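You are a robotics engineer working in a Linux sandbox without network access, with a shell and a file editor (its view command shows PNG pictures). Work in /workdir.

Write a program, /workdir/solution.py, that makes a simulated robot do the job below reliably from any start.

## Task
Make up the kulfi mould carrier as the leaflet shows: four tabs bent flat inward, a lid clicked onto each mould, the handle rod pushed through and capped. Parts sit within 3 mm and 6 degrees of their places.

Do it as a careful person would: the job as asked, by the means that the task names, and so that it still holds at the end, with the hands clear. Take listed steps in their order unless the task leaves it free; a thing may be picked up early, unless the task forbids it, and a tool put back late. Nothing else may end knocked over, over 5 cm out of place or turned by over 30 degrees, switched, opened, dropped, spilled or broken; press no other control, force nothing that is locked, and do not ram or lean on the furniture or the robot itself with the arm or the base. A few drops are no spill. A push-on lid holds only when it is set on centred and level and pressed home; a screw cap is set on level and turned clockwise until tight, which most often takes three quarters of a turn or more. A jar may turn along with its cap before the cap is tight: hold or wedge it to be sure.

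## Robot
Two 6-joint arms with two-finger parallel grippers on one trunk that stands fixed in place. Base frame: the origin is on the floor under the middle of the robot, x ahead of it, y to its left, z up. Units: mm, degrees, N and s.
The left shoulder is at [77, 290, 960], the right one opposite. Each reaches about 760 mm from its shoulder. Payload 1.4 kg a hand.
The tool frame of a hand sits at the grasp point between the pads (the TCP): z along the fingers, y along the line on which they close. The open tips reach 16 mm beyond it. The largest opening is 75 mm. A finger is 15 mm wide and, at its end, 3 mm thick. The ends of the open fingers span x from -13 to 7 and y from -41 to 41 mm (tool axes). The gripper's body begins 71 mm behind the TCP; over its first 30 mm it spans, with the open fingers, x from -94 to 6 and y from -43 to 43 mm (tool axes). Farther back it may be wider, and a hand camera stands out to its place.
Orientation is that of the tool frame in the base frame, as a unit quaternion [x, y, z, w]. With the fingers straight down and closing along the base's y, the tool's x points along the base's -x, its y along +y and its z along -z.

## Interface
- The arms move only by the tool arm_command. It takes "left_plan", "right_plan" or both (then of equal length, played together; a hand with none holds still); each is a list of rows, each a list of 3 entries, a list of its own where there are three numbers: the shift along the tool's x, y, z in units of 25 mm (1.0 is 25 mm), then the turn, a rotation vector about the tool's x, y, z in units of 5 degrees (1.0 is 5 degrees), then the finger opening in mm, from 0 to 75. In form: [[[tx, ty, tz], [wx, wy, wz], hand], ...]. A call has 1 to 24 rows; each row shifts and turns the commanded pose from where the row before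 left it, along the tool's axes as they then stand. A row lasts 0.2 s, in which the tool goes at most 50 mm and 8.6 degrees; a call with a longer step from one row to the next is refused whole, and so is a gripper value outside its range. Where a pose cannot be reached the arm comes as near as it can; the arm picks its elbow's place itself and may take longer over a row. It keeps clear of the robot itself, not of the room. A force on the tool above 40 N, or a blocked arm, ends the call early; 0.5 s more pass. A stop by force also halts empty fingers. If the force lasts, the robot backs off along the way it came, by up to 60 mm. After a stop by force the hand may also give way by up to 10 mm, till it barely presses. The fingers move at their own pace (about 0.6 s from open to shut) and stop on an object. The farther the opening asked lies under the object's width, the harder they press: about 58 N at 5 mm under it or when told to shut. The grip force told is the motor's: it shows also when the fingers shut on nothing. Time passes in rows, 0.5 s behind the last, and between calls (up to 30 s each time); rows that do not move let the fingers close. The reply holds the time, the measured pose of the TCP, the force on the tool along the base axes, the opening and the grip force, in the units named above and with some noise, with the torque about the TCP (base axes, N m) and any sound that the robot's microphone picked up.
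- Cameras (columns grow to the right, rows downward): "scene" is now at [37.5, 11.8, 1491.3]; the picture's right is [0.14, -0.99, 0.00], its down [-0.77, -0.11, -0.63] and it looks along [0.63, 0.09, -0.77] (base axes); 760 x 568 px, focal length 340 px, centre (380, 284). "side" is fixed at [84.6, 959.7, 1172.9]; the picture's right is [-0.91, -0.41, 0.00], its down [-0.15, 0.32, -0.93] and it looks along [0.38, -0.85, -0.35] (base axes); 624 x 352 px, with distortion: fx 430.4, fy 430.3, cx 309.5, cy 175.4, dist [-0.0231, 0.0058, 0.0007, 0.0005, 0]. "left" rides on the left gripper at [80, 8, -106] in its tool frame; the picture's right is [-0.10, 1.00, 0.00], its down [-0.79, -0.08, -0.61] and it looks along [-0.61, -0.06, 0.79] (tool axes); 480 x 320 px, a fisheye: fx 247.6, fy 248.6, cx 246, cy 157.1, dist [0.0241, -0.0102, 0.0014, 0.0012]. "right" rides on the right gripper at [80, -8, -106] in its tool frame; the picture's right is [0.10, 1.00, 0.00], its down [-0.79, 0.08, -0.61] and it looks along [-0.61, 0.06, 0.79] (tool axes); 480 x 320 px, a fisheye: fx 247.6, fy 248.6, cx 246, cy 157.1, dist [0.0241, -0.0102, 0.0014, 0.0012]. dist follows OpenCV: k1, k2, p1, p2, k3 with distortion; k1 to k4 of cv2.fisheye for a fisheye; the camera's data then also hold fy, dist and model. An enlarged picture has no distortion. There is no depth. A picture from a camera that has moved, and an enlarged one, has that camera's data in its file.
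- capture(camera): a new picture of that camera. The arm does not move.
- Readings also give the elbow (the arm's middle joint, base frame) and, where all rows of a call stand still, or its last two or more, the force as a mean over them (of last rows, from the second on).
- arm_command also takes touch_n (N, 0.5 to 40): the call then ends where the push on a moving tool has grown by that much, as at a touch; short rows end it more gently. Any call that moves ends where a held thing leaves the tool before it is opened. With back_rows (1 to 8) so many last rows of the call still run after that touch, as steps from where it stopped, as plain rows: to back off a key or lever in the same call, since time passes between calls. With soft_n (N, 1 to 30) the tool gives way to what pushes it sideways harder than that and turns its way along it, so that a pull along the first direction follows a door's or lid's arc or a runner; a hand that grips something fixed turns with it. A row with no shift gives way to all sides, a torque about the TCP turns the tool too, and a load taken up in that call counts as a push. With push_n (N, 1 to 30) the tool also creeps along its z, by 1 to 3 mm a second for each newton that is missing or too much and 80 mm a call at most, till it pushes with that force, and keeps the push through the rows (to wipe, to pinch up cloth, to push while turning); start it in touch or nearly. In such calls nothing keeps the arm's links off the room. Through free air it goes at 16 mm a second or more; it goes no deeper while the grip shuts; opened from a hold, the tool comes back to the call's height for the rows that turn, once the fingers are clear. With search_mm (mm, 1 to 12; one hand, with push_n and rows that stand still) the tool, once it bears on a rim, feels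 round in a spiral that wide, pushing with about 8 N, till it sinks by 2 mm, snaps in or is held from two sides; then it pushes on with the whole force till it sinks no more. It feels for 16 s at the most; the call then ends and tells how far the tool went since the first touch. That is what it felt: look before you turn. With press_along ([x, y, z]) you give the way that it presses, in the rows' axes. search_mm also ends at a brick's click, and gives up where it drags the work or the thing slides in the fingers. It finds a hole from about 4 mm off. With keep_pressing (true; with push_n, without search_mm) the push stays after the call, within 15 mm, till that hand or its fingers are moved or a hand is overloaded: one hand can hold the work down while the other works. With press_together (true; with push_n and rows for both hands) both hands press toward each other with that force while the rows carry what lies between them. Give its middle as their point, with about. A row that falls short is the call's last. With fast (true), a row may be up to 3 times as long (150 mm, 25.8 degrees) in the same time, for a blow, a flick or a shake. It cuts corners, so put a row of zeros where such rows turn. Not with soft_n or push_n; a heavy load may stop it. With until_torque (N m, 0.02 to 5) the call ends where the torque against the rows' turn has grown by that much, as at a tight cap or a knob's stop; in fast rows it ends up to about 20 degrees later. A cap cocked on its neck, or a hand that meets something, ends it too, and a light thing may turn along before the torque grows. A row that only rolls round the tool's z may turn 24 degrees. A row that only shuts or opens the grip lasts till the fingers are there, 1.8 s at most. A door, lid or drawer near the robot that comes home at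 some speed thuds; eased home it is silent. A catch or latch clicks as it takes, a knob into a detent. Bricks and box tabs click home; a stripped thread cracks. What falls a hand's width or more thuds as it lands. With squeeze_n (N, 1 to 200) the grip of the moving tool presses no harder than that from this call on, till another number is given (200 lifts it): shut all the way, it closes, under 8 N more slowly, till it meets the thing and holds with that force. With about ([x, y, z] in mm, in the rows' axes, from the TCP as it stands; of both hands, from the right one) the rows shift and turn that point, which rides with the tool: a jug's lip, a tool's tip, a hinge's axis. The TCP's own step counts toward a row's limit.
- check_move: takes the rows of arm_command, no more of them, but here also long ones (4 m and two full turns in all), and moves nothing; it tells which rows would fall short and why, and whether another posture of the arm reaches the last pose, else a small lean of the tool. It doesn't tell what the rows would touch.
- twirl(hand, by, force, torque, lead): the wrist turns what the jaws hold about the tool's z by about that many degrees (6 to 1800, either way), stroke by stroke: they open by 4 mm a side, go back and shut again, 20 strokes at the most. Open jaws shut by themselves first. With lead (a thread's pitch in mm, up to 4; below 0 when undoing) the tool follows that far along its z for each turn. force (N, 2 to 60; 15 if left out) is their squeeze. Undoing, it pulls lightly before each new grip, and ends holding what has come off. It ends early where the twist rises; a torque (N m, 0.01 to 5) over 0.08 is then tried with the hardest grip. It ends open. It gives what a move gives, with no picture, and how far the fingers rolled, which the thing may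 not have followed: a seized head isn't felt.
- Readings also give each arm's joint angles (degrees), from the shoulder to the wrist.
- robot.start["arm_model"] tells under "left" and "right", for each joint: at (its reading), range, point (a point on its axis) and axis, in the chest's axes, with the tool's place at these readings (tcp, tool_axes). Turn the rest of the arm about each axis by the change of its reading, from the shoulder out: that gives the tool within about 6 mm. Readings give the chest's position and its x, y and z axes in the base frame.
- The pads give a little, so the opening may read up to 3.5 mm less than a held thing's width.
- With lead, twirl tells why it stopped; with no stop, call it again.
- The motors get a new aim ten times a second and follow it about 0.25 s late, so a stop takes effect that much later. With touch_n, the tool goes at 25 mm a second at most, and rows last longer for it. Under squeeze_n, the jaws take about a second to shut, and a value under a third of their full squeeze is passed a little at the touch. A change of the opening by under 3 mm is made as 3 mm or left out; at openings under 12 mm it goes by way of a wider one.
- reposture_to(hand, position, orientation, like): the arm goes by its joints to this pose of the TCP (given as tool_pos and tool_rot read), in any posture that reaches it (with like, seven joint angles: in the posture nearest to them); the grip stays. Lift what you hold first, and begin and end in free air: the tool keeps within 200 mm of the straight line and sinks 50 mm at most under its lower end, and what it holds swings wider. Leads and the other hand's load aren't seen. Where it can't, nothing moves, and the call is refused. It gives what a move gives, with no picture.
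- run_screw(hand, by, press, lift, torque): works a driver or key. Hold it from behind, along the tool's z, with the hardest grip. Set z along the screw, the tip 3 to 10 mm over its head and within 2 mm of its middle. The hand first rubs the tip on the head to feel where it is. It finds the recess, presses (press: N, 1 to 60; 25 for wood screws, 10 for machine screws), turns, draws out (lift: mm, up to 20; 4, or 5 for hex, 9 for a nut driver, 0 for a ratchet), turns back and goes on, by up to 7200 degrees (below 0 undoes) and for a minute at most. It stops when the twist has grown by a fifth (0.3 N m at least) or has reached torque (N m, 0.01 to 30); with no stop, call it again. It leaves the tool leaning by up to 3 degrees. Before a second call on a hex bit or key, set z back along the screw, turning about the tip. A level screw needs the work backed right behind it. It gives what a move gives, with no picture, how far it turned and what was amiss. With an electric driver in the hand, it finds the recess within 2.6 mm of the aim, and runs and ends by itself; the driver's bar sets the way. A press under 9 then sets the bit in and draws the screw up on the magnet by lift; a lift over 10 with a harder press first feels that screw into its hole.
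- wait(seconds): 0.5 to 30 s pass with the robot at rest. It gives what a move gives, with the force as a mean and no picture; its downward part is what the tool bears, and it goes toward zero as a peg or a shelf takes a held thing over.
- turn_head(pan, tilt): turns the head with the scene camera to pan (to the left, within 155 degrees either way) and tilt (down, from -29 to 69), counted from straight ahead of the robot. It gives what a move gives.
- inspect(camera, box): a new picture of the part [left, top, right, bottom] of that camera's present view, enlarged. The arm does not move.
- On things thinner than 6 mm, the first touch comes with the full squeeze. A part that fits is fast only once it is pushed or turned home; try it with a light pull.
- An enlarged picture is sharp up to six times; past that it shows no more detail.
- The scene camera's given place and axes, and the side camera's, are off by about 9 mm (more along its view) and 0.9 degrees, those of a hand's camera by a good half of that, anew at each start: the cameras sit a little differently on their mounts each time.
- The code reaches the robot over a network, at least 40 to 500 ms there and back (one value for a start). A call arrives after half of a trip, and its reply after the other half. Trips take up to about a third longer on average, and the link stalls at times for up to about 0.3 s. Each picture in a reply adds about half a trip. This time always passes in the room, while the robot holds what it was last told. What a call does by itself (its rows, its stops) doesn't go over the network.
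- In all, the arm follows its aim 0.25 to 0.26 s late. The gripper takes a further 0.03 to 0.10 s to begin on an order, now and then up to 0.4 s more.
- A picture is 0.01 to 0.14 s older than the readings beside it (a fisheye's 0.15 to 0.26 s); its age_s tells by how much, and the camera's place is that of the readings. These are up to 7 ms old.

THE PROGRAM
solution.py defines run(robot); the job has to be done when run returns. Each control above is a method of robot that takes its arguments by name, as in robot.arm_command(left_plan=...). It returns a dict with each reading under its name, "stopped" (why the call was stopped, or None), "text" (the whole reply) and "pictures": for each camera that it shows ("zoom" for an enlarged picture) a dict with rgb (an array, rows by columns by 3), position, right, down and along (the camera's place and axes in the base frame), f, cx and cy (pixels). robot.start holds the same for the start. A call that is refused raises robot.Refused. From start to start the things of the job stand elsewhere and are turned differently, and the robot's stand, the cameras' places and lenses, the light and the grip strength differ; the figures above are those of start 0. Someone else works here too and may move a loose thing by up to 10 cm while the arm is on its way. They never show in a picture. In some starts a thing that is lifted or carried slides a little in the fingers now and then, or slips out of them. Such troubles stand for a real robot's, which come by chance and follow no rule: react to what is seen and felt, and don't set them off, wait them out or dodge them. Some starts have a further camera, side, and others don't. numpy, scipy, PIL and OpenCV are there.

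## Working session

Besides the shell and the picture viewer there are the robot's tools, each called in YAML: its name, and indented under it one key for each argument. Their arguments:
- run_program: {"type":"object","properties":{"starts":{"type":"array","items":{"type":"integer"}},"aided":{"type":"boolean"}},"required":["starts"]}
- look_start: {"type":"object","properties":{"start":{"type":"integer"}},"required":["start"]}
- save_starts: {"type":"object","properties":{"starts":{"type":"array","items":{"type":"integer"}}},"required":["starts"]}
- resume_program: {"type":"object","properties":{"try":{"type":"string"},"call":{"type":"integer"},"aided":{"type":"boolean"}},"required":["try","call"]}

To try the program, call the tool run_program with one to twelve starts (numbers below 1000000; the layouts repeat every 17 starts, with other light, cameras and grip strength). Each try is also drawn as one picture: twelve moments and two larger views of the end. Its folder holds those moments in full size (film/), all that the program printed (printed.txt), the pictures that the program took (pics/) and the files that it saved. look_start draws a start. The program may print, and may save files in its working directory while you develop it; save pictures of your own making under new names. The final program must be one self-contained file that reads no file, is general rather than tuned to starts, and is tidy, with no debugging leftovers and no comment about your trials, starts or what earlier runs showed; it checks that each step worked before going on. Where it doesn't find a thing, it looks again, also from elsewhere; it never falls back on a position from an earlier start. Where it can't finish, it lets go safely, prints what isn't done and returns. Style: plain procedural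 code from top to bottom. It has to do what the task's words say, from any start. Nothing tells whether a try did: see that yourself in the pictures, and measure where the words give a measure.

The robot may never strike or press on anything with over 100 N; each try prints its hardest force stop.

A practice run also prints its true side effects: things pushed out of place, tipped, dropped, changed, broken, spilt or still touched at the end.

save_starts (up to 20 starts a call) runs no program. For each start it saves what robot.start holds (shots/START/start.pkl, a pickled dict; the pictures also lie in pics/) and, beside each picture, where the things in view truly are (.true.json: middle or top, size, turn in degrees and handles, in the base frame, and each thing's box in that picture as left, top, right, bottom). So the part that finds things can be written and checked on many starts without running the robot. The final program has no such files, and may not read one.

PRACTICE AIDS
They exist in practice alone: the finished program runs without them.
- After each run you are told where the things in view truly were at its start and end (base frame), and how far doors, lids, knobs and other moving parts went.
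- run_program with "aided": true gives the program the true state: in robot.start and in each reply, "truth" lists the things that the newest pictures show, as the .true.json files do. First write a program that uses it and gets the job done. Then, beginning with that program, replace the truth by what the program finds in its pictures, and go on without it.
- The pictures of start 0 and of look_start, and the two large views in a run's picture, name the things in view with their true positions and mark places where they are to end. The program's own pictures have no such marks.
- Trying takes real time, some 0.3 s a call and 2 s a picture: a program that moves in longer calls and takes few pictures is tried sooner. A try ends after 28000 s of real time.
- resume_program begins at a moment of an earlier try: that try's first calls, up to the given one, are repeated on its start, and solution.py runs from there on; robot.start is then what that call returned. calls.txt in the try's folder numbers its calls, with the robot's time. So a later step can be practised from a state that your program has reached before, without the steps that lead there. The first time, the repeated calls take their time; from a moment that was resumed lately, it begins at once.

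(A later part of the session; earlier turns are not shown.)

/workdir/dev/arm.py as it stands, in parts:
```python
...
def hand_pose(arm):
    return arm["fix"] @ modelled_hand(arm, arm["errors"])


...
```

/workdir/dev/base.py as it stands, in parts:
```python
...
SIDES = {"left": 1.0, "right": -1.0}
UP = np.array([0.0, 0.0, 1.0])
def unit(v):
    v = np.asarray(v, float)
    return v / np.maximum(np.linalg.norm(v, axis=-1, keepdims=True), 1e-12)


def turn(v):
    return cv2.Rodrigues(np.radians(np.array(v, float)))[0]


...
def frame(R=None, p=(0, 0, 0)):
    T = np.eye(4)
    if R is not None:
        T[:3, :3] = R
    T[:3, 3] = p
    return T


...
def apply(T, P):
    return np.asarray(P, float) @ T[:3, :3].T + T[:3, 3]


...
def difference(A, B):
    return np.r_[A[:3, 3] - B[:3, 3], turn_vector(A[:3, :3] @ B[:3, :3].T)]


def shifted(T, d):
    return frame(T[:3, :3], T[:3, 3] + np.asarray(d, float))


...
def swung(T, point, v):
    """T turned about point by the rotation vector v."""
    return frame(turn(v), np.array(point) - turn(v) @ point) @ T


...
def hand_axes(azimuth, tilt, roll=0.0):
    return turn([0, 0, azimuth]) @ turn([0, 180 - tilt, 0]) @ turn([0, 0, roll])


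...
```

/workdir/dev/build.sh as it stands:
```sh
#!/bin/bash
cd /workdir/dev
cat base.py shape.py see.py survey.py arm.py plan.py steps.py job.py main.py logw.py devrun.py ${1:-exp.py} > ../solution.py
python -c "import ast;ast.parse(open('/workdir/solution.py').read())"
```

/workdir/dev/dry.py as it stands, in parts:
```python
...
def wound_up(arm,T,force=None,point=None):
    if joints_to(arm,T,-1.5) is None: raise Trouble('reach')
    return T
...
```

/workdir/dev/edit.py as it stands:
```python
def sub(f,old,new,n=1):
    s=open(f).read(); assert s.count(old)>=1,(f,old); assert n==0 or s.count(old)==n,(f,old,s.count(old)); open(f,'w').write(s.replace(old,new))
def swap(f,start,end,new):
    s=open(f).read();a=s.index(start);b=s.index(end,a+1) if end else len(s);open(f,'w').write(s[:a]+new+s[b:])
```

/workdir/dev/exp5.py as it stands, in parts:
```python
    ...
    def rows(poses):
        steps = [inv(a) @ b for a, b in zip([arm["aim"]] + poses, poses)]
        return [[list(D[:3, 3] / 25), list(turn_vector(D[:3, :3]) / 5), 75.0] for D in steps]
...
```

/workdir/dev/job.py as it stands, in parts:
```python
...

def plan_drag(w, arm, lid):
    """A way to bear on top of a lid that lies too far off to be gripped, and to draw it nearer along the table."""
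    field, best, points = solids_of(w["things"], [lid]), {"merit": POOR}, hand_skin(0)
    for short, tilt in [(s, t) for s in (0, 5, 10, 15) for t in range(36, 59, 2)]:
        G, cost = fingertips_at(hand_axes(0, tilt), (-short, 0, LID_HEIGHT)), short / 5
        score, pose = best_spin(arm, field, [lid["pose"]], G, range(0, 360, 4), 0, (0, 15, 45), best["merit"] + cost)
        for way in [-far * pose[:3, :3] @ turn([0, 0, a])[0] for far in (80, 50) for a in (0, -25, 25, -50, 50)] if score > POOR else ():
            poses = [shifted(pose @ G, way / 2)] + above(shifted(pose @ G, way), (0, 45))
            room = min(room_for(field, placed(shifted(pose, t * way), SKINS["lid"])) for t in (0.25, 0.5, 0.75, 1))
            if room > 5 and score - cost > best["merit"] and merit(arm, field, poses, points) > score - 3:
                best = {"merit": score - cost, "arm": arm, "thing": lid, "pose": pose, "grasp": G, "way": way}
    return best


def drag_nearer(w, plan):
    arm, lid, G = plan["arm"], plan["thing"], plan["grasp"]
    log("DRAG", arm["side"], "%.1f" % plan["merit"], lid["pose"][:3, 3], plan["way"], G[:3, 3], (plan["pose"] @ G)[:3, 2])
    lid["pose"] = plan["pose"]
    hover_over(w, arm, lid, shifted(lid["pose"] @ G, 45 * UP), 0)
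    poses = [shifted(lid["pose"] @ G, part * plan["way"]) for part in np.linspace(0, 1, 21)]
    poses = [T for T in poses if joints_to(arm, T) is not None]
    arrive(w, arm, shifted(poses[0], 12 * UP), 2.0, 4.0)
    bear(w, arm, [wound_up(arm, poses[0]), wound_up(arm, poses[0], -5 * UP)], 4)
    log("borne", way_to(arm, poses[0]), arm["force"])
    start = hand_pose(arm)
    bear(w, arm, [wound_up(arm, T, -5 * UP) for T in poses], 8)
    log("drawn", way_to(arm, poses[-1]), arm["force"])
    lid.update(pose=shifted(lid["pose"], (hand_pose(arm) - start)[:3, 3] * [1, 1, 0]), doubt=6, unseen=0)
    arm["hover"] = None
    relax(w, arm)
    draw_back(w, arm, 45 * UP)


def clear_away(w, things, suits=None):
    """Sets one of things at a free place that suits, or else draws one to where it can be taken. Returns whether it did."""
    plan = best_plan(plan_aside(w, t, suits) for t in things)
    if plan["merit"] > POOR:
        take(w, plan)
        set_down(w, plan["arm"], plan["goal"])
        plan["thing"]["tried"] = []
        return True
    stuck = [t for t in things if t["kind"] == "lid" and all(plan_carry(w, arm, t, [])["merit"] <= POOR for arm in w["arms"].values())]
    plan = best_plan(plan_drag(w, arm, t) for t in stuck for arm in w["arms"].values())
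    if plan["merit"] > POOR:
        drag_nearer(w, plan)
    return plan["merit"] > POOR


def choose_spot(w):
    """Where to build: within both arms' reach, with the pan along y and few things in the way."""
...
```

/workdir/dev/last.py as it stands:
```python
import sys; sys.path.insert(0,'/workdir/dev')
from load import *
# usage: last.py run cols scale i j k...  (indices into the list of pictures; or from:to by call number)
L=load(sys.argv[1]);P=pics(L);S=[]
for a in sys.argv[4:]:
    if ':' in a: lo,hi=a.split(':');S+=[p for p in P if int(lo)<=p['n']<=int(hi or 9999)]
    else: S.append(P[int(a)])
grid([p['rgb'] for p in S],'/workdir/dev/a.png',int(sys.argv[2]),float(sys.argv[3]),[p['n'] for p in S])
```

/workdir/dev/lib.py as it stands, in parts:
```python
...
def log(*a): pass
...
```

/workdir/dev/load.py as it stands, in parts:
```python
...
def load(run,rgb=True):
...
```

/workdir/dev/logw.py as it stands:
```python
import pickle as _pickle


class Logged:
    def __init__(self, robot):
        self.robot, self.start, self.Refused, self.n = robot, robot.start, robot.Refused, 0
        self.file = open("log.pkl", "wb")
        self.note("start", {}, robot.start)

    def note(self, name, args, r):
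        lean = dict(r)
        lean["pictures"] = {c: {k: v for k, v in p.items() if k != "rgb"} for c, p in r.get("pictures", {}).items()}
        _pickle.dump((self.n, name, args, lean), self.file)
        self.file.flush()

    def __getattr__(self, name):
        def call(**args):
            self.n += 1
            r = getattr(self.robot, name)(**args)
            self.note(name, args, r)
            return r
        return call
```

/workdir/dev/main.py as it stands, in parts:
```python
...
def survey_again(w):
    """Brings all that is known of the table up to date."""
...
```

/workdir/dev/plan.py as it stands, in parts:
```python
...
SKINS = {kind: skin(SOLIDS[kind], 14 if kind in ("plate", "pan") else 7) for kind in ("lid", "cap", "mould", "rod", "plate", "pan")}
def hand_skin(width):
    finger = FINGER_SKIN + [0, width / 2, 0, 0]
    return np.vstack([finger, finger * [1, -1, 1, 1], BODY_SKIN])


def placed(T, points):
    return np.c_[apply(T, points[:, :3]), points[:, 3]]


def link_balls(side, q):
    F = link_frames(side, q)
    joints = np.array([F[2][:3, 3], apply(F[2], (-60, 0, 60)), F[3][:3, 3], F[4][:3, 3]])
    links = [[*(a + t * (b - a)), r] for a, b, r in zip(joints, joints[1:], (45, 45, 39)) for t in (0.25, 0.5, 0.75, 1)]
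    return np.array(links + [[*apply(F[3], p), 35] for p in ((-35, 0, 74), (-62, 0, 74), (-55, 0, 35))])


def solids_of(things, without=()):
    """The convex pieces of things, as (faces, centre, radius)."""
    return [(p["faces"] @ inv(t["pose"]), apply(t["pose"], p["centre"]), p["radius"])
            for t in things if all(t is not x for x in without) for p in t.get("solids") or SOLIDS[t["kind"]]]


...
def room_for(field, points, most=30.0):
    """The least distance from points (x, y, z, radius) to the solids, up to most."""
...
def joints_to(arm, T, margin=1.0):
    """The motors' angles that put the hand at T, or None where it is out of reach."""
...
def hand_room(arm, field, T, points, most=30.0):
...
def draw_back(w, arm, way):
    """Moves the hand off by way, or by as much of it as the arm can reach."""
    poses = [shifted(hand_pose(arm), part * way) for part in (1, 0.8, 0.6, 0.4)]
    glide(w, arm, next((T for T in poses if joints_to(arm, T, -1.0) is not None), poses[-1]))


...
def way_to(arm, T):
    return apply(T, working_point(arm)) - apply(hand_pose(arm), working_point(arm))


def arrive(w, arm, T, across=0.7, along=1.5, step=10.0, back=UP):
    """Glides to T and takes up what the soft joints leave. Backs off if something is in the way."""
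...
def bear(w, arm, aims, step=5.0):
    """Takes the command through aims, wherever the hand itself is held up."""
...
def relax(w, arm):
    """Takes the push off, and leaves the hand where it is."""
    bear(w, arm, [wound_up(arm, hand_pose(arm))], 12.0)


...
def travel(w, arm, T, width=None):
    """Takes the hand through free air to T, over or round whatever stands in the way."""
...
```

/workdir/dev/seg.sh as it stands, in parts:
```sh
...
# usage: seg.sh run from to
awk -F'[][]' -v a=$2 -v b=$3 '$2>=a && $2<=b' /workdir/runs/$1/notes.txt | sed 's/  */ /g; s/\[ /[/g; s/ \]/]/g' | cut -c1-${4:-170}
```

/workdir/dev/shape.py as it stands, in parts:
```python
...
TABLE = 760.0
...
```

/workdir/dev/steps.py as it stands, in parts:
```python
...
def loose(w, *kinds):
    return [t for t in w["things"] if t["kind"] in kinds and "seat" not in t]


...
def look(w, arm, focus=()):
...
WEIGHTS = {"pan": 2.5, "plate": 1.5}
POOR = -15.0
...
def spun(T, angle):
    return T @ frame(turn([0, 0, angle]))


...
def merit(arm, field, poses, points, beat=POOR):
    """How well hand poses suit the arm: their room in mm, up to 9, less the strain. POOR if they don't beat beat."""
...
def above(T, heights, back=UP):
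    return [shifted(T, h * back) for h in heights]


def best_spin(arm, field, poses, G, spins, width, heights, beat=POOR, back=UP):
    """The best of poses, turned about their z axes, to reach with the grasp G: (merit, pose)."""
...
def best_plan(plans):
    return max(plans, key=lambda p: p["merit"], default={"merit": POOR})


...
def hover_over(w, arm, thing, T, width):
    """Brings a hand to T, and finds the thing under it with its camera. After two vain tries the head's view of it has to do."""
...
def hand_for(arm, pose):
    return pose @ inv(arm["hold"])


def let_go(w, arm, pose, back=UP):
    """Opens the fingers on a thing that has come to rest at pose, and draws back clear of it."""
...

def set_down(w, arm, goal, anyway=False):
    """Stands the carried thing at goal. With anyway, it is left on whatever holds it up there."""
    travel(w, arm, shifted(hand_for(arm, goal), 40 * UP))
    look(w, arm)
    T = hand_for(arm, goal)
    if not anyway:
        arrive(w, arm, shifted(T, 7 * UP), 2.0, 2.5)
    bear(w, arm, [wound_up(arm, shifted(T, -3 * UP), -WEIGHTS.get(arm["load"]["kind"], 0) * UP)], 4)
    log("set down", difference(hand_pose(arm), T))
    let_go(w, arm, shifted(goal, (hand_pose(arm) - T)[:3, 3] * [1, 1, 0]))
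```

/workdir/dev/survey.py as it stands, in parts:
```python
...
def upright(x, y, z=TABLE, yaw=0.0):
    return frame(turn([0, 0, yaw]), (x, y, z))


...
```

```bash
cd /workdir/dev; cat > e.py <<'E'
from edit import *
swap('job.py','def plan_drag(','def clear_away(','''def plan_drag(w, arm, lid):
    """A way to draw a lid nearer that lies too far off to be gripped. The shut fingers reach over its far rim if they lie on their side."""
    field, best, points = solids_of(w["things"], [lid]), {"merit": POOR}, hand_skin(0)
    for tilt, roll in [(t, r) for t in range(42, 61, 2) for r in (-90, 90)]:
        R, cost = hand_axes(0, tilt, roll), (tilt - 42) / 4
        G = frame(R, (21.5, 0, 11.3) - R @ (3, -4.7 * np.sign(R[2, 1]), 4))
        score, pose = best_spin(arm, field, [lid["pose"]], G, range(0, 360, 4), 0, (0, 15, 45), best["merit"] + cost)
        for way in [-far * pose[:3, :3] @ turn([0, 0, a])[0] for far in (60, 40) for a in (0, -15, 15, -30, 30)] if score > POOR else ():
            poses = [shifted(pose @ G, way / 2)] + above(shifted(pose @ G, way), (0, 45))
            room = min(room_for(field, placed(shifted(pose, t * way), SKINS["lid"])) for t in (0.25, 0.5, 0.75, 1))
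            if room > 5 and score - cost > best["merit"] and merit(arm, field, poses, points) > score - 3:
                best = {"merit": score - cost, "arm": arm, "thing": lid, "pose": pose, "grasp": G, "way": way}
    return best


def drag_nearer(w, plan):
    arm, lid, G = plan["arm"], plan["thing"], plan["grasp"]
    log("DRAG", arm["side"], "%.1f" % plan["merit"], lid["pose"][:3, 3], plan["way"], G[:3, 3], (plan["pose"] @ G)[:3, 2])
    lid["pose"] = plan["pose"]
    hover_over(w, arm, lid, shifted(lid["pose"] @ G, 45 * UP), 0)
    poses = [shifted(lid["pose"] @ G, part * plan["way"]) for part in np.linspace(0, 1, 21)]
    poses = [T for T in poses if joints_to(arm, T) is not None]
    arrive(w, arm, shifted(poses[0], 10 * UP), 1.5, 3.0)
    bear(w, arm, [wound_up(arm, poses[0]), wound_up(arm, poses[0], -2 * UP)], 4)
    log("borne", way_to(arm, poses[0]), arm["force"])
    bear(w, arm, [wound_up(arm, T, -2 * UP) for T in poses], 8)
    log("drawn", way_to(arm, poses[-1]), arm["force"])
    lid["unseen"], arm["hover"] = 0, None
    relax(w, arm)
    draw_back(w, arm, 45 * UP)
    survey_again(w)


''')
swap('steps.py','def set_down(',None,'''def standing_at(arm, goal):
    """The hand's pose that stands its load at goal, leaning only as far as the arm's reach asks."""
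    across = unit(np.cross(UP, goal[:3, 3] - [60, 300 * SIDES[arm["side"]], 0]))
    poses = [swung(hand_for(arm, goal), goal[:3, 3], s * lean * across) for lean in range(0, 31, 3) for s in (-1, 1)]
    return next((T for T in poses if all(joints_to(arm, P, 0.0) is not None for P in above(T, (-3, 40)))), poses[0])


def set_down(w, arm, goal, anyway=False):
    """Stands the carried thing at goal. With anyway, it is left on whatever holds it up there."""
    travel(w, arm, shifted(standing_at(arm, goal), 40 * UP))
    look(w, arm)
    T = standing_at(arm, goal)
    if not anyway:
        arrive(w, arm, shifted(T, 7 * UP), 2.0, 2.5)
    bear(w, arm, [wound_up(arm, shifted(T, -3 * UP), -WEIGHTS.get(arm["load"]["kind"], 0) * UP)], 4)
    log("set down", difference(hand_pose(arm), T))
    let_go(w, arm, shifted(goal, (hand_pose(arm) - T)[:3, 3] * [1, 1, 0]))
''')
E
python e.py; cat > t73.py <<'E'
from lib import *
import lib
for run in ('037_start115','037_start132','037_start149','036_start98','036_start81'):
    f=sorted(glob.glob('/workdir/runs/%s/ck_*.pkl'%run),key=lambda f:float(f.split('_')[-3]))
    f=[x for x in f if 'surveyagain' in x or 'setmoulds' in x]
    w=pickle.load(open(f[-1] if run[:3]=='037' else [x for x in f if 'setmoulds' in x][0],'rb'))
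    lid=max(loose(w,'lid'),key=lambda t:t['pose'][0,3])
    print(run,lid['pose'][:3,3].round(),[ (t['kind'],t['pose'][:2,3].round()) for t in w['things'] if t['kind'] in('leaflet','block')])
    for dx in (0,10,20):
        l=dict(lid,pose=shifted(lid['pose'],(dx,0,0)));ww=dict(w,things=[t for t in w['things'] if t is not lid]+[l])
        t0=time.time();p=best_plan(plan_drag(ww,a,l) for a in w['arms'].values())
        if p['merit']>POOR:
            T=p['pose']@p['grasp'];print('  ',dx,'%.1f'%p['merit'],p['way'].round(),'tilt %.0f'%np.degrees(np.arccos(-T[2,2])),joints_to(p['arm'],T).round(),'tip',apply(p['grasp'],(3,0,16)).round(1),'%.1fs'%(time.time()-t0))
        else: print('  ',dx,'POOR')
E
python t73.py; grep CHECKPOINT ../runs/037_start115/notes.txt ../runs/037_start132/notes.txt ../runs/037_start149/notes.txt | grep -v "getready\|placepan\|fitplate"
```

```text
037_start115 [721.  69. 760.] [('block', array([592., -85.])), ('leaflet', array([661., 331.]))]
   0 POOR
   10 POOR
   20 POOR
037_start132 [722.  94. 760.] [('block', array([598., -64.])), ('leaflet', array([661., 355.]))]
   0 POOR
   10 POOR
   20 POOR
037_start149 [710.  85. 760.] [('block', array([584., -72.])), ('leaflet', array([643., 345.]))]
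   0 POOR
   10 POOR
   20 POOR
036_start98 [718.  89. 760.] [('block', array([596., -68.])), ('leaflet', array([654., 350.]))]
   0 POOR
   10 POOR
   20 POOR
036_start81 [714.  82. 760.] [('block', array([590., -73.])), ('leaflet', array([653., 343.]))]
   0 POOR
   10 POOR
   20 POOR
../runs/037_start115/notes.txt:[233] CHECKPOINT surveyagain 459.90_183.4_198.6
../runs/037_start115/notes.txt:[377] CHECKPOINT setmoulds 724.10_183.4_196.9
../runs/037_start115/notes.txt:[503] CHECKPOINT surveyagain 998.00_183.7_197.3
../runs/037_start115/notes.txt:[523] CHECKPOINT surveyagain 1048.10_184.9_196.9
../runs/037_start115/notes.txt:[545] CHECKPOINT surveyagain 1103.50_185.5_196.9
../runs/037_start115/notes.txt:[565] CHECKPOINT surveyagain 1152.10_186.4_196.8
../runs/037_start115/notes.txt:[585] CHECKPOINT surveyagain 1206.00_185.8_196.8
../runs/037_start132/notes.txt:[218] CHECKPOINT surveyagain 433.40_198.8_178.4
../runs/037_start132/notes.txt:[354] CHECKPOINT setmoulds 682.80_196.5_176.1
../runs/037_start132/notes.txt:[479] CHECKPOINT surveyagain 919.50_197.6_177.6
../runs/037_start132/notes.txt:[499] CHECKPOINT surveyagain 964.30_198.0_177.5
../runs/037_start132/notes.txt:[519] CHECKPOINT surveyagain 1009.00_198.0_177.5
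../runs/037_start132/notes.txt:[539] CHECKPOINT surveyagain 1054.10_197.2_177.4
../runs/037_start132/notes.txt:[561] CHECKPOINT surveyagain 1100.60_197.9_177.4
../runs/037_start149/notes.txt:[214] CHECKPOINT surveyagain 398.60_204.1_195.1
../runs/037_start149/notes.txt:[344] CHECKPOINT setmoulds 618.10_204.3_194.1
../runs/037_start149/notes.txt:[466] CHECKPOINT surveyagain 835.40_205.1_195.4
../runs/037_start149/notes.txt:[487] CHECKPOINT surveyagain 883.40_205.4_195.0
../runs/037_start149/notes.txt:[507] CHECKPOINT surveyagain 929.60_206.5_194.9
../runs/037_start149/notes.txt:[527] CHECKPOINT surveyagain 976.80_206.5_194.9
../runs/037_start149/notes.txt:[547] CHECKPOINT surveyagain 1024.50_207.5_194.9
../runs/037_start149/notes.txt:[565] CHECKPOINT surveyagain 1068.90_209.7_194.9
```

```bash
cd /workdir/dev; cat > t74.py <<'E'
from lib import *
run='037_start115'
f=sorted(glob.glob('/workdir/runs/%s/ck_*.pkl'%run),key=lambda f:float(f.split('_')[-3]))
w=pickle.load(open(f[-1],'rb'));lid=max(loose(w,'lid'),key=lambda t:t['pose'][0,3]);arm=w['arms']['left'];arm['fix']=np.eye(4)
pts=hand_skin(0)
for roll in (-115,-90,-75,-60,-45,45,60,75,90,115):
  for tilt in (46,50,54,58,62):
    R=hand_axes(0,tilt,roll)
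    G=frame(R,(21.5,0,11.3)-R@(5,-4.7*np.sign(R[2,1]),4));rows=[]
    for az in range(-60,21,4):
        T=upright(*lid['pose'][:2,3],TABLE,az)@G;q=joints_to(arm,T)
        if q is None: continue
        P=np.vstack([placed(T,pts),link_balls('left',q)])
        r=[(room_for(solids_of([t]),P),t['kind']) for t in w['things'] if t is not lid]+[(hand_room(arm,[],T,pts),'table')]
        rows.append((round(min(r)[0],1),min(r)[1],az,round(q[2]),round(q[5])))
    if rows: print(roll,tilt,max(rows),len(rows))
E
python t74.py
```

```text
-115 46 (np.float64(-25.8), 'leaflet', -12, 40, 115) 4
-115 50 (np.float64(-26.1), 'leaflet', -12, 48, 115) 5
-115 54 (np.float64(-26.4), 'leaflet', -12, 54, 115) 6
-115 58 (np.float64(-25.1), 'leaflet', -8, 59, 117) 8
-115 62 (np.float64(-27.5), 'table', -8, 62, 116) 9
-90 46 (np.float64(-16.3), 'leaflet', 8, 27, 107) 4
-90 50 (np.float64(-11.1), 'leaflet', 16, 35, 113) 10
-90 54 (np.float64(-6.3), 'leaflet', 20, 40, 116) 13
-90 58 (np.float64(-5.3), 'leaflet', 20, 46, 114) 14
-90 62 (np.float64(-4.7), 'leaflet', 20, 51, 111) 15
-75 50 (np.float64(-14.4), 'leaflet', 12, 27, 94) 7
-75 54 (np.float64(-7.1), 'leaflet', 20, 32, 100) 12
-75 58 (np.float64(-5.7), 'leaflet', 20, 41, 98) 13
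-75 62 (np.float64(-4.8), 'leaflet', 20, 47, 96) 15
-60 54 (np.float64(-12.4), 'block', 12, 30, 78) 8
-60 58 (np.float64(-9.9), 'block', 20, 32, 83) 13
-60 62 (np.float64(-15.0), 'block', 20, 41, 81) 14
-45 58 (np.float64(-13.1), 'leaflet', -8, 40, 48) 11
-45 62 (np.float64(-16.7), 'table', -4, 48, 49) 14
45 54 (np.float64(-24.0), 'leaflet', -36, 24, -58) 1
45 58 (np.float64(-7.5), 'table', -16, 31, -44) 10
45 62 (np.float64(-16.7), 'table', -4, 25, -38) 15
60 54 (np.float64(-6.8), 'leaflet', -24, 30, -64) 8
60 58 (np.float64(7.0), 'table', -12, 29, -56) 13
60 62 (np.float64(-1.5), 'table', -4, 25, -52) 15
75 50 (np.float64(-17.4), 'leaflet', -28, 26, -82) 7
75 54 (np.float64(4.3), 'block', -16, 27, -73) 12
75 58 (np.float64(1.0), 'block', -16, 40, -73) 14
75 62 (np.float64(-0.0), 'block', -4, 28, -67) 15
90 46 (np.float64(-27.8), 'leaflet', -32, 24, -100) 5
90 50 (np.float64(-6.1), 'leaflet', -20, 29, -90) 9
90 54 (np.float64(-10.0), 'block', -12, 29, -85) 11
90 58 (np.float64(-10.3), 'block', -24, 51, -93) 13
90 62 (np.float64(-10.2), 'block', -24, 55, -93) 14
115 46 (np.float64(-7.0), 'leaflet', -16, 26, -112) 2
115 50 (np.float64(-5.9), 'leaflet', -20, 43, -115) 3
115 54 (np.float64(-12.8), 'table', -16, 46, -113) 5
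115 58 (np.float64(-20.2), 'table', -4, 35, -105) 5
115 62 (np.float64(-27.5), 'table', 0, 32, -104) 6
```

```bash
cd /workdir/dev; python last.py 037_start115 2 1 480:502; ls ../runs/037_start115/film | head -20
```

```text
00_0s.png
01_53s.png
02_95s.png
03_140s.png
04_199s.png
05_283s.png
06_437s.png
07_601s.png
08_786s.png
09_917s.png
10_1076s.png
11_1255s.png
```

View /workdir/dev/a.png

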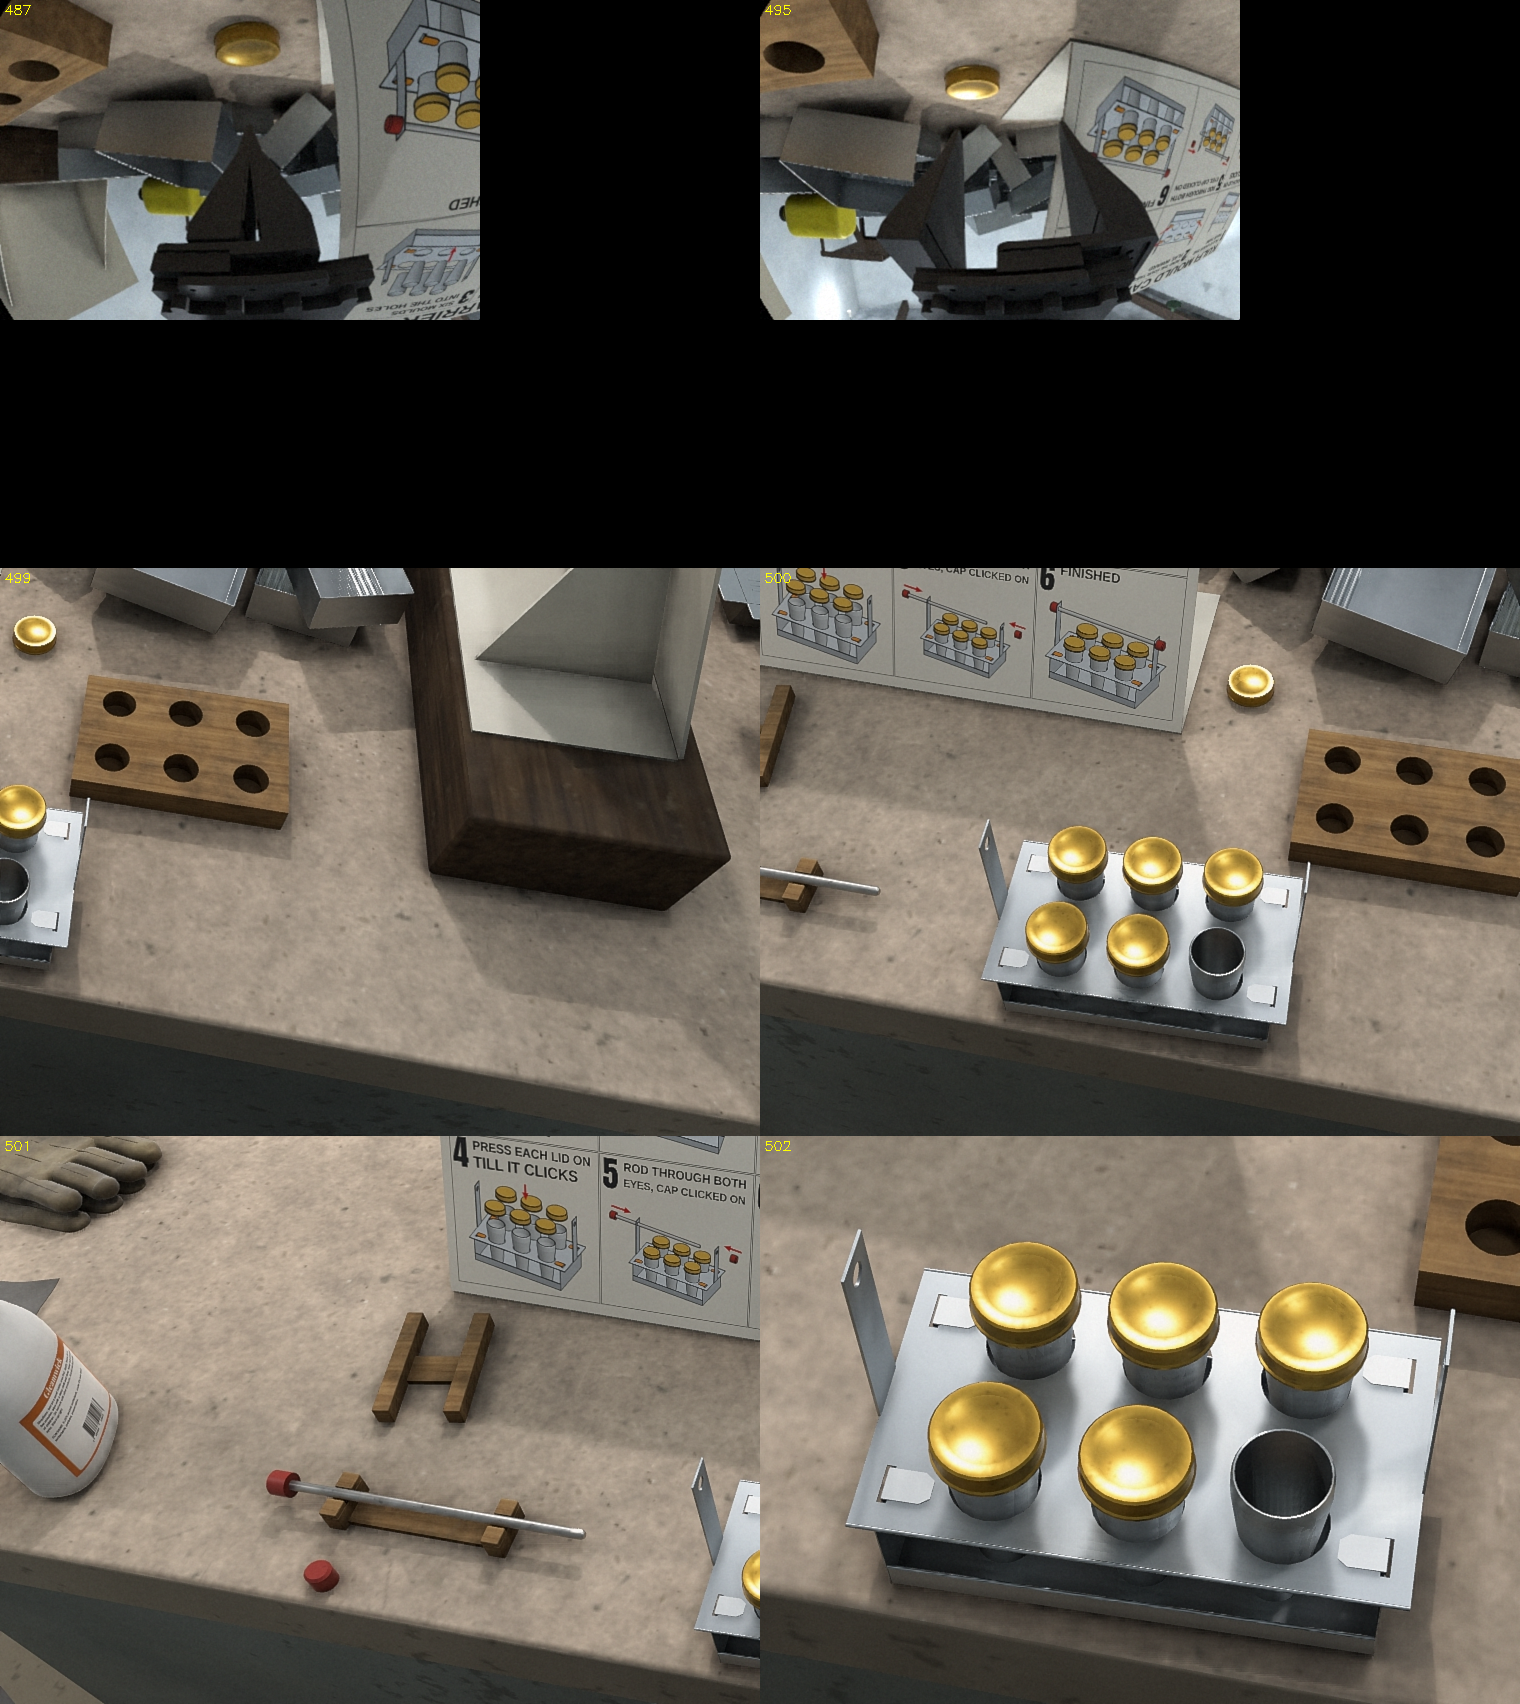

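```bash
cd /workdir/dev; cat > e.py <<'E'
from edit import *
sub('job.py','''    for tilt, roll in [(t, r) for t in range(42, 61, 2) for r in (-90, 90)]:
        R, cost = hand_axes(0, tilt, roll), (tilt - 42) / 4
        G = frame(R, (21.5, 0, 11.3) - R @ (3, -4.7 * np.sign(R[2, 1]), 4))
        score, pose = best_spin(arm, field, [lid["pose"]], G, range(0, 360, 4), 0, (0, 15, 45), best["merit"] + cost)
''','''    for over, tilt, roll in [(o, t, s * r) for o in (12, 8) for t in range(44, 61, 2) for r in (90, 78, 70, 64, 58) for s in (-1, 1)]:
        R, cost = hand_axes(0, tilt, roll), (tilt - 44) / 4 + (12 - over) / 2
        G = frame(R, (21.5, 0, 11.3) - R @ (5, -(2.85 + over / 6) * np.sign(R[2, 1]), 16 - over))
        score, pose = best_spin(arm, field, [spun(upright(*lid["pose"][:2, 3]), -60)], G, range(0, 120, 3), 0, (0, 15, 45), best["merit"] + cost)
''')
E
python e.py; python t73.py
```

```text
037_start115 [721.  69. 760.] [('block', array([592., -85.])), ('leaflet', array([661., 331.]))]
   0 0.9 [-58.  16.   0.] tilt 60 [ 24.  80.  43.  -2.  97. -62.] tip [30.7  0.  11.3] 4.7s
   10 -2.7 [-59.  12.   0.] tilt 60 [ 24.  87.  29.   5. 100. -61.] tip [30.7  0.  11.3] 4.2s
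   20 POOR
037_start132 [722.  94. 760.] [('block', array([598., -64.])), ('leaflet', array([661., 355.]))]
   0 2.6 [-58.  16.   0.] tilt 56 [ 22.  85.  30.  10.  95. -58.] tip [34.3  0.9  8.9] 3.4s
   10 -1.0 [-59.   9.   0.] tilt 60 [ 24.  87.  29.   5. 101. -60.] tip [30.7  0.  11.3] 4.2s
   20 POOR
037_start149 [710.  85. 760.] [('block', array([584., -72.])), ('leaflet', array([643., 345.]))]
   0 1.2 [-59.  12.   0.] tilt 56 [ 23.  87.  27.  11.  98. -61.] tip [34.4  0.3  8.9] 4.4s
   10 -1.2 [-59.   9.   0.] tilt 60 [ 24.  88.  27.   6. 102. -60.] tip [30.7  0.  11.3] 4.9s
   20 POOR
036_start98 [718.  89. 760.] [('block', array([596., -68.])), ('leaflet', array([654., 350.]))]
   0 2.9 [-58.  16.   0.] tilt 56 [ 23.  83.  34.   8.  95. -57.] tip [34.3  0.9  8.9] 3.4s
   10 -0.7 [-59.   9.   0.] tilt 60 [ 24.  88.  27.   7. 102. -60.] tip [34.5  0.3  9.8] 5.0s
   20 POOR
036_start81 [714.  82. 760.] [('block', array([590., -73.])), ('leaflet', array([653., 343.]))]
   0 2.9 [-58.  16.   0.] tilt 58 [ 23.  81.  40.   2.  96. -63.] tip [34.5  0.3  9.4] 3.8s
   10 -0.4 [-59.  12.   0.] tilt 58 [ 23.  87.  29.   8.  99. -61.] tip [30.7  0.  11. ] 4.7s
   20 POOR
```

```bash
cd /workdir/dev; cat > exp8.py <<'E'


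FROM = "*"


def place_pan(w):
    w["spot"] = w["spot"] if "spot" in w else choose_spot(w)
    for m in loose(w, "mould"):
        if m["pose"][0, 3] > 560 and m["pose"][1, 3] > -90:
            clear_away(w, [m], lambda P: P[1, 3] < -100 or P[1, 3] > 350)
    for _ in range(4):
        lid = max(loose(w, "lid"), key=lambda t: t["pose"][0, 3])
        log("FAR", lid["pose"][:3, 3])
        if lid["pose"][0, 3] < 600 or not clear_away(w, [lid]):
            break


fit_plate = bend_tabs = take_stock = set_moulds = press_lids = push_rod = press_cap = lambda w: None
E
./build.sh exp8.py
```

```text
(no output)
```

run_program:
  starts: [115,132,149,98]

```text
start 115: the program ran to its end; ended at 234 s after 97 calls; force stops 0; side effects: none; picture: runs/038_start115/film.png
truly, at the start (base frame, mm): carrier pan middle [495.0, 205.0, 786.0], turned -92.0 degrees; hole plate middle [549.0, 505.0, 824.0], turned 90.0 degrees; kulfi mould middle [376.0, 194.0, 803.0], turned -130.0 degrees; kulfi mould middle [669.0, -54.0, 803.0], turned 125.0 degrees; kulfi mould middle [600.0, 68.0, 803.0], turned 111.0 degrees; kulfi mould middle [381.0, 126.0, 803.0], turned 162.0 degrees; kulfi mould middle [591.0, -226.0, 803.0], turned 101.0 degrees; kulfi mould middle [673.0, -224.0, 803.0], turned -95.0 degrees; handle rod middle [416.0, 464.0, 780.0], turned 180.0 degrees; mould lid middle [416.0, -121.0, 766.0], turned -5.0 degrees; mould lid middle [465.0, -208.0, 766.0], turned -7.0 degrees; mould lid middle [404.0, 2.0, 766.0], turned 172.0 degrees; mould lid middle [360.0, 298.0, 766.0], turned 94.0 degrees; mould lid middle [711.0, 81.0, 766.0], turned 168.0 degrees; mould lid middle [390.0, -220.0, 766.0], turned -64.0 degrees; rod cap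 middle [352.0, 522.0, 768.0], turned -102.0 degrees
truly, at the end (base frame, mm): carrier pan middle [495.0, 205.0, 786.0], turned -92.0 degrees; hole plate middle [549.0, 505.0, 824.0], turned 90.0 degrees; kulfi mould middle [376.0, 194.0, 803.0], turned -130.0 degrees; kulfi mould middle [378.0, -396.0, 803.0], turned 90.0 degrees; kulfi mould middle [412.0, -314.0, 803.0], turned 76.0 degrees; kulfi mould middle [381.0, 126.0, 803.0], turned 162.0 degrees; kulfi mould middle [591.0, -226.0, 803.0], turned 101.0 degrees; kulfi mould middle [673.0, -224.0, 803.0], turned -95.0 degrees; handle rod middle [416.0, 464.0, 780.0], turned 180.0 degrees; mould lid middle [416.0, -121.0, 766.0], turned -5.0 degrees; mould lid middle [465.0, -208.0, 766.0], turned -7.0 degrees; mould lid middle [404.0, 2.0, 766.0], turned 172.0 degrees; mould lid middle [360.0, 298.0, 766.0], turned 94.0 degrees; mould lid middle [364.0, -76.0, 766.0], turned 117.0 degrees; mould lid middle [390.0, -220.0, 766.0], turned -64.0 degrees; rod cap middle [352.0, 522.0, 768.0], turned -102.0 degrees
Not done: plate over the tabs (0 of 1); tabs bent flat (0 of 4); moulds in the holes (0 of 6); lids clicked on (0 of 6); rod through the eyes (0 of 1); cap clicked on (0 of 1).

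start 132: the program ran to its end; ended at 240 s after 112 calls; force stops 0; side effects: none; picture: runs/038_start132/film.png
truly, at the start (base frame, mm): carrier pan middle [495.0, 205.0, 786.0], turned -92.0 degrees; hole plate middle [549.0, 505.0, 824.0], turned 90.0 degrees; kulfi mould middle [376.0, 194.0, 803.0], turned -130.0 degrees; kulfi mould middle [669.0, -54.0, 803.0], turned 125.0 degrees; kulfi mould middle [600.0, 68.0, 803.0], turned 111.0 degrees; kulfi mould middle [381.0, 126.0, 803.0], turned 162.0 degrees; kulfi mould middle [591.0, -226.0, 803.0], turned 101.0 degrees; kulfi mould middle [673.0, -224.0, 803.0], turned -95.0 degrees; handle rod middle [416.0, 464.0, 780.0], turned -180.0 degrees; mould lid middle [416.0, -120.0, 766.0], turned -5.0 degrees; mould lid middle [465.0, -208.0, 766.0], turned -7.0 degrees; mould lid middle [404.0, 2.0, 766.0], turned 172.0 degrees; mould lid middle [360.0, 298.0, 766.0], turned 94.0 degrees; mould lid middle [711.0, 81.0, 766.0], turned 168.0 degrees; mould lid middle [390.0, -219.0, 766.0], turned -64.0 degrees; rod cap middle [351.0, 522.0, 768.0], turned -102.0 degrees
truly, at the end (base frame, mm): carrier pan middle [495.0, 205.0, 786.0], turned -92.0 degrees; hole plate middle [549.0, 505.0, 824.0], turned 90.0 degrees; kulfi mould middle [376.0, 194.0, 803.0], turned -130.0 degrees; kulfi mould middle [347.0, -287.0, 803.0], turned 101.0 degrees; kulfi mould middle [427.0, -308.0, 803.0], turned 75.0 degrees; kulfi mould middle [381.0, 126.0, 803.0], turned 162.0 degrees; kulfi mould middle [591.0, -226.0, 803.0], turned 101.0 degrees; kulfi mould middle [673.0, -224.0, 803.0], turned -95.0 degrees; handle rod middle [416.0, 464.0, 780.0], turned -180.0 degrees; mould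 lid middle [416.0, -120.0, 766.0], turned -5.0 degrees; mould lid middle [465.0, -208.0, 766.0], turned -7.0 degrees; mould lid middle [404.0, 2.0, 766.0], turned 172.0 degrees; mould lid middle [360.0, 298.0, 766.0], turned 94.0 degrees; mould lid middle [346.0, -149.0, 766.0], turned 99.0 degrees; mould lid middle [390.0, -219.0, 766.0], turned -64.0 degrees; rod cap middle [351.0, 522.0, 768.0], turned -102.0 degrees
Not done: plate over the tabs (0 of 1); tabs bent flat (0 of 4); moulds in the holes (0 of 6); lids clicked on (0 of 6); rod through the eyes (0 of 1); cap clicked on (0 of 1).

start 149: the program ran to its end; ended at 249 s after 109 calls; force stops 0; side effects: none; picture: runs/038_start149/film.png
truly, at the start (base frame, mm): carrier pan middle [495.0, 205.0, 786.0], turned -92.0 degrees; hole plate middle [549.0, 505.0, 824.0], turned 90.0 degrees; kulfi mould middle [376.0, 194.0, 803.0], turned -130.0 degrees; kulfi mould middle [669.0, -54.0, 803.0], turned 125.0 degrees; kulfi mould middle [600.0, 68.0, 803.0], turned 111.0 degrees; kulfi mould middle [381.0, 126.0, 803.0], turned 162.0 degrees; kulfi mould middle [591.0, -226.0, 803.0], turned 101.0 degrees; kulfi mould middle [673.0, -224.0, 803.0], turned -95.0 degrees; handle rod middle [416.0, 464.0, 780.0], turned 180.0 degrees; mould lid middle [416.0, -121.0, 766.0], turned -5.0 degrees; mould lid middle [465.0, -208.0, 766.0], turned -7.0 degrees; mould lid middle [404.0, 2.0, 766.0], turned 172.0 degrees; mould lid middle [360.0, 298.0, 766.0], turned 94.0 degrees; mould lid middle [711.0, 81.0, 766.0], turned 168.0 degrees; mould lid middle [390.0, -220.0, 766.0], turned -64.0 degrees; rod cap middle [352.0, 522.0, 768.0], turned -102.0 degrees
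truly, at the end (base frame, mm): carrier pan middle [495.0, 205.0, 786.0], turned -92.0 degrees; hole plate middle [549.0, 505.0, 824.0], turned 90.0 degrees; kulfi mould middle [376.0, 194.0, 803.0], turned -130.0 degrees; kulfi mould middle [416.0, -407.0, 803.0], turned 89.0 degrees; kulfi mould middle [416.0, -304.0, 803.0], turned 75.0 degrees; kulfi mould middle [381.0, 126.0, 803.0], turned 162.0 degrees; kulfi mould middle [591.0, -226.0, 803.0], turned 101.0 degrees; kulfi mould middle [673.0, -224.0, 803.0], turned -95.0 degrees; handle rod middle [416.0, 464.0, 780.0], turned 180.0 degrees; mould lid middle [416.0, -121.0, 766.0], turned -5.0 degrees; mould lid middle [465.0, -208.0, 766.0], turned -7.0 degrees; mould lid middle [404.0, 2.0, 766.0], turned 172.0 degrees; mould lid middle [360.0, 298.0, 766.0], turned 94.0 degrees; mould lid middle [348.0, -147.0, 766.0], turned 106.0 degrees; mould lid middle [390.0, -220.0, 766.0], turned -64.0 degrees; rod cap middle [352.0, 522.0, 768.0], turned -102.0 degrees
Not done: plate over the tabs (0 of 1); tabs bent flat (0 of 4); moulds in the holes (0 of 6); lids clicked on (0 of 6); rod through the eyes (0 of 1); cap clicked on (0 of 1).

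start 98: the program ran to its end; ended at 190 s after 74 calls; force stops 0; side effects: none; picture: runs/038_start98/film.png
truly, at the start (base frame, mm): carrier pan middle [495.0, 205.0, 786.0], turned -92.0 degrees; hole plate middle [549.0, 505.0, 824.0], turned 90.0 degrees; kulfi mould middle [376.0, 194.0, 803.0], turned -130.0 degrees; kulfi mould middle [669.0, -54.0, 803.0], turned 125.0 degrees; kulfi mould middle [600.0, 68.0, 803.0], turned 111.0 degrees; kulfi mould middle [381.0, 126.0, 803.0], turned 162.0 degrees; kulfi mould middle [591.0, -226.0, 803.0], turned 101.0 degrees; kulfi mould middle [673.0, -224.0, 803.0], turned -95.0 degrees; handle rod middle [416.0, 464.0, 780.0], turned 180.0 degrees; mould lid middle [416.0, -121.0, 766.0], turned -5.0 degrees; mould lid middle [465.0, -208.0, 766.0], turned -7.0 degrees; mould lid middle [404.0, 2.0, 766.0], turned 172.0 degrees; mould lid middle [360.0, 298.0, 766.0], turned 94.0 degrees; mould lid middle [711.0, 81.0, 766.0], turned 168.0 degrees; mould lid middle [390.0, -220.0, 766.0], turned -64.0 degrees; rod cap middle [352.0, 522.0, 768.0], turned -102.0 degrees
truly, at the end (base frame, mm): carrier pan middle [495.0, 205.0, 786.0], turned -92.0 degrees; hole plate middle [549.0, 505.0, 824.0], turned 90.0 degrees; kulfi mould middle [376.0, 194.0, 803.0], turned -130.0 degrees; kulfi mould middle [353.0, -327.0, 803.0], turned 102.0 degrees; kulfi mould middle [433.0, -305.0, 803.0], turned 75.0 degrees; kulfi mould middle [381.0, 126.0, 803.0], turned 162.0 degrees; kulfi mould middle [591.0, -226.0, 803.0], turned 101.0 degrees; kulfi mould middle [673.0, -224.0, 803.0], turned -95.0 degrees; handle rod middle [416.0, 464.0, 780.0], turned 180.0 degrees; mould lid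 middle [416.0, -121.0, 766.0], turned -5.0 degrees; mould lid middle [465.0, -208.0, 766.0], turned -7.0 degrees; mould lid middle [404.0, 2.0, 766.0], turned 172.0 degrees; mould lid middle [360.0, 298.0, 766.0], turned 94.0 degrees; mould lid middle [658.0, 102.0, 766.0], turned 165.0 degrees; mould lid middle [390.0, -220.0, 766.0], turned -64.0 degrees; rod cap middle [352.0, 522.0, 768.0], turned -102.0 degrees
Not done: plate over the tabs (0 of 1); tabs bent flat (0 of 4); moulds in the holes (0 of 6); lids clicked on (0 of 6); rod through the eyes (0 of 1); cap clicked on (0 of 1).
```

```bash
cd /workdir/dev; for s in 115 132 149 98; do echo == $s; grep -E "DRAG|borne|drawn|FAR|TAKE.*lid|TROUBLE|surveyed" ../runs/038_start$s/notes.txt | sed 's/  */ /g' | cut -c1-150; done
```

```text
== 115
[60] FAR [717.86 68.71 760. ]
[60] DRAG left 2.6 [717.86 68.71 760. ] [-57.96 -15.53 0. ] [21.97 -1.67 19.14] [ 0.8 -0.21 -0.56]
[68] borne [-1.19 0.66 -0.15] [-1.9 0.4 2.3]
[69] drawn [-7.69 -3.38 -1.36] [ 3.5 -0.3 2.7]
[76] surveyed {} []
[77] FAR [678.95 64.76 760. ]
[77] TAKE left lid [679. 65. 760.] tilt 45 merit -9.1 [370. -80. 760.]
[94] FAR [ 469.55 -214.88 760. ]
== 132
[75] FAR [718.27 93.87 760. ]
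[75] DRAG left 2.7 [718.27 93.87 760. ] [-57.96 15.53 0. ] [21.97 -1.67 19.14] [ 0.8 -0.21 -0.56]
[82] borne [-0.65 0.55 1.97] [-2.7 1.5 2. ]
[83] drawn [-9.96 2.89 -0.41] [ 2.5 -1.7 1.6]
[90] surveyed {} []
[91] FAR [678.34 106.43 760. ]
[91] TAKE left lid [678. 106. 760.] tilt 45 merit -2.6 [ 357. -140. 760.]
[109] FAR [ 478.75 -197.7 760. ]
== 149
[58] FAR [706.75 84.85 760. ]
[58] DRAG left 2.7 [706.75 84.85 760. ] [-57.96 15.53 0. ] [21.97 -1.67 19.14] [ 0.8 -0.21 -0.56]
[65] borne [-0.99 -1.24 1.12] [ 4.2 -1.1 1.4]
[66] drawn [-2.7 -0.13 1.08] [ 2.8 -0.2 0.9]
[73] surveyed {} []
[74] FAR [659.17 102.52 760. ]
[74] DRAG left -13.6 [659.17 102.52 760. ] [-25.17 -31.09 0. ] [19.2 2.66 21. ] [ 0.62 0.45 -0.64]
[80] borne [-0.08 -1.5 1.01] [ 2.1 -1.7 2.5]
[81] drawn [-5.38 -9.65 0.65] [ 3.5 -0.5 0.9]
[88] surveyed {} []
[89] FAR [641.83 85.93 760. ]
[89] TAKE left lid [642. 86. 760.] tilt 45 merit 2.9 [ 349. -140. 760.]
[106] FAR [ 464.79 -204.58 760. ]
== 98
[57] FAR [717.99 89.15 760. ]
[57] DRAG left 2.5 [717.99 89.15 760. ] [-57.96 15.53 0. ] [21.97 -1.67 19.14] [ 0.8 -0.21 -0.56]
[64] borne [0.37 1.06 1.6 ] [-1.5 1.2 2.4]
[65] drawn [-2.91 -1.3 2.02] [ 3.3 -1. 1.4]
[72] surveyed {} []
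[73] FAR [667.52 110.11 760. ]
```

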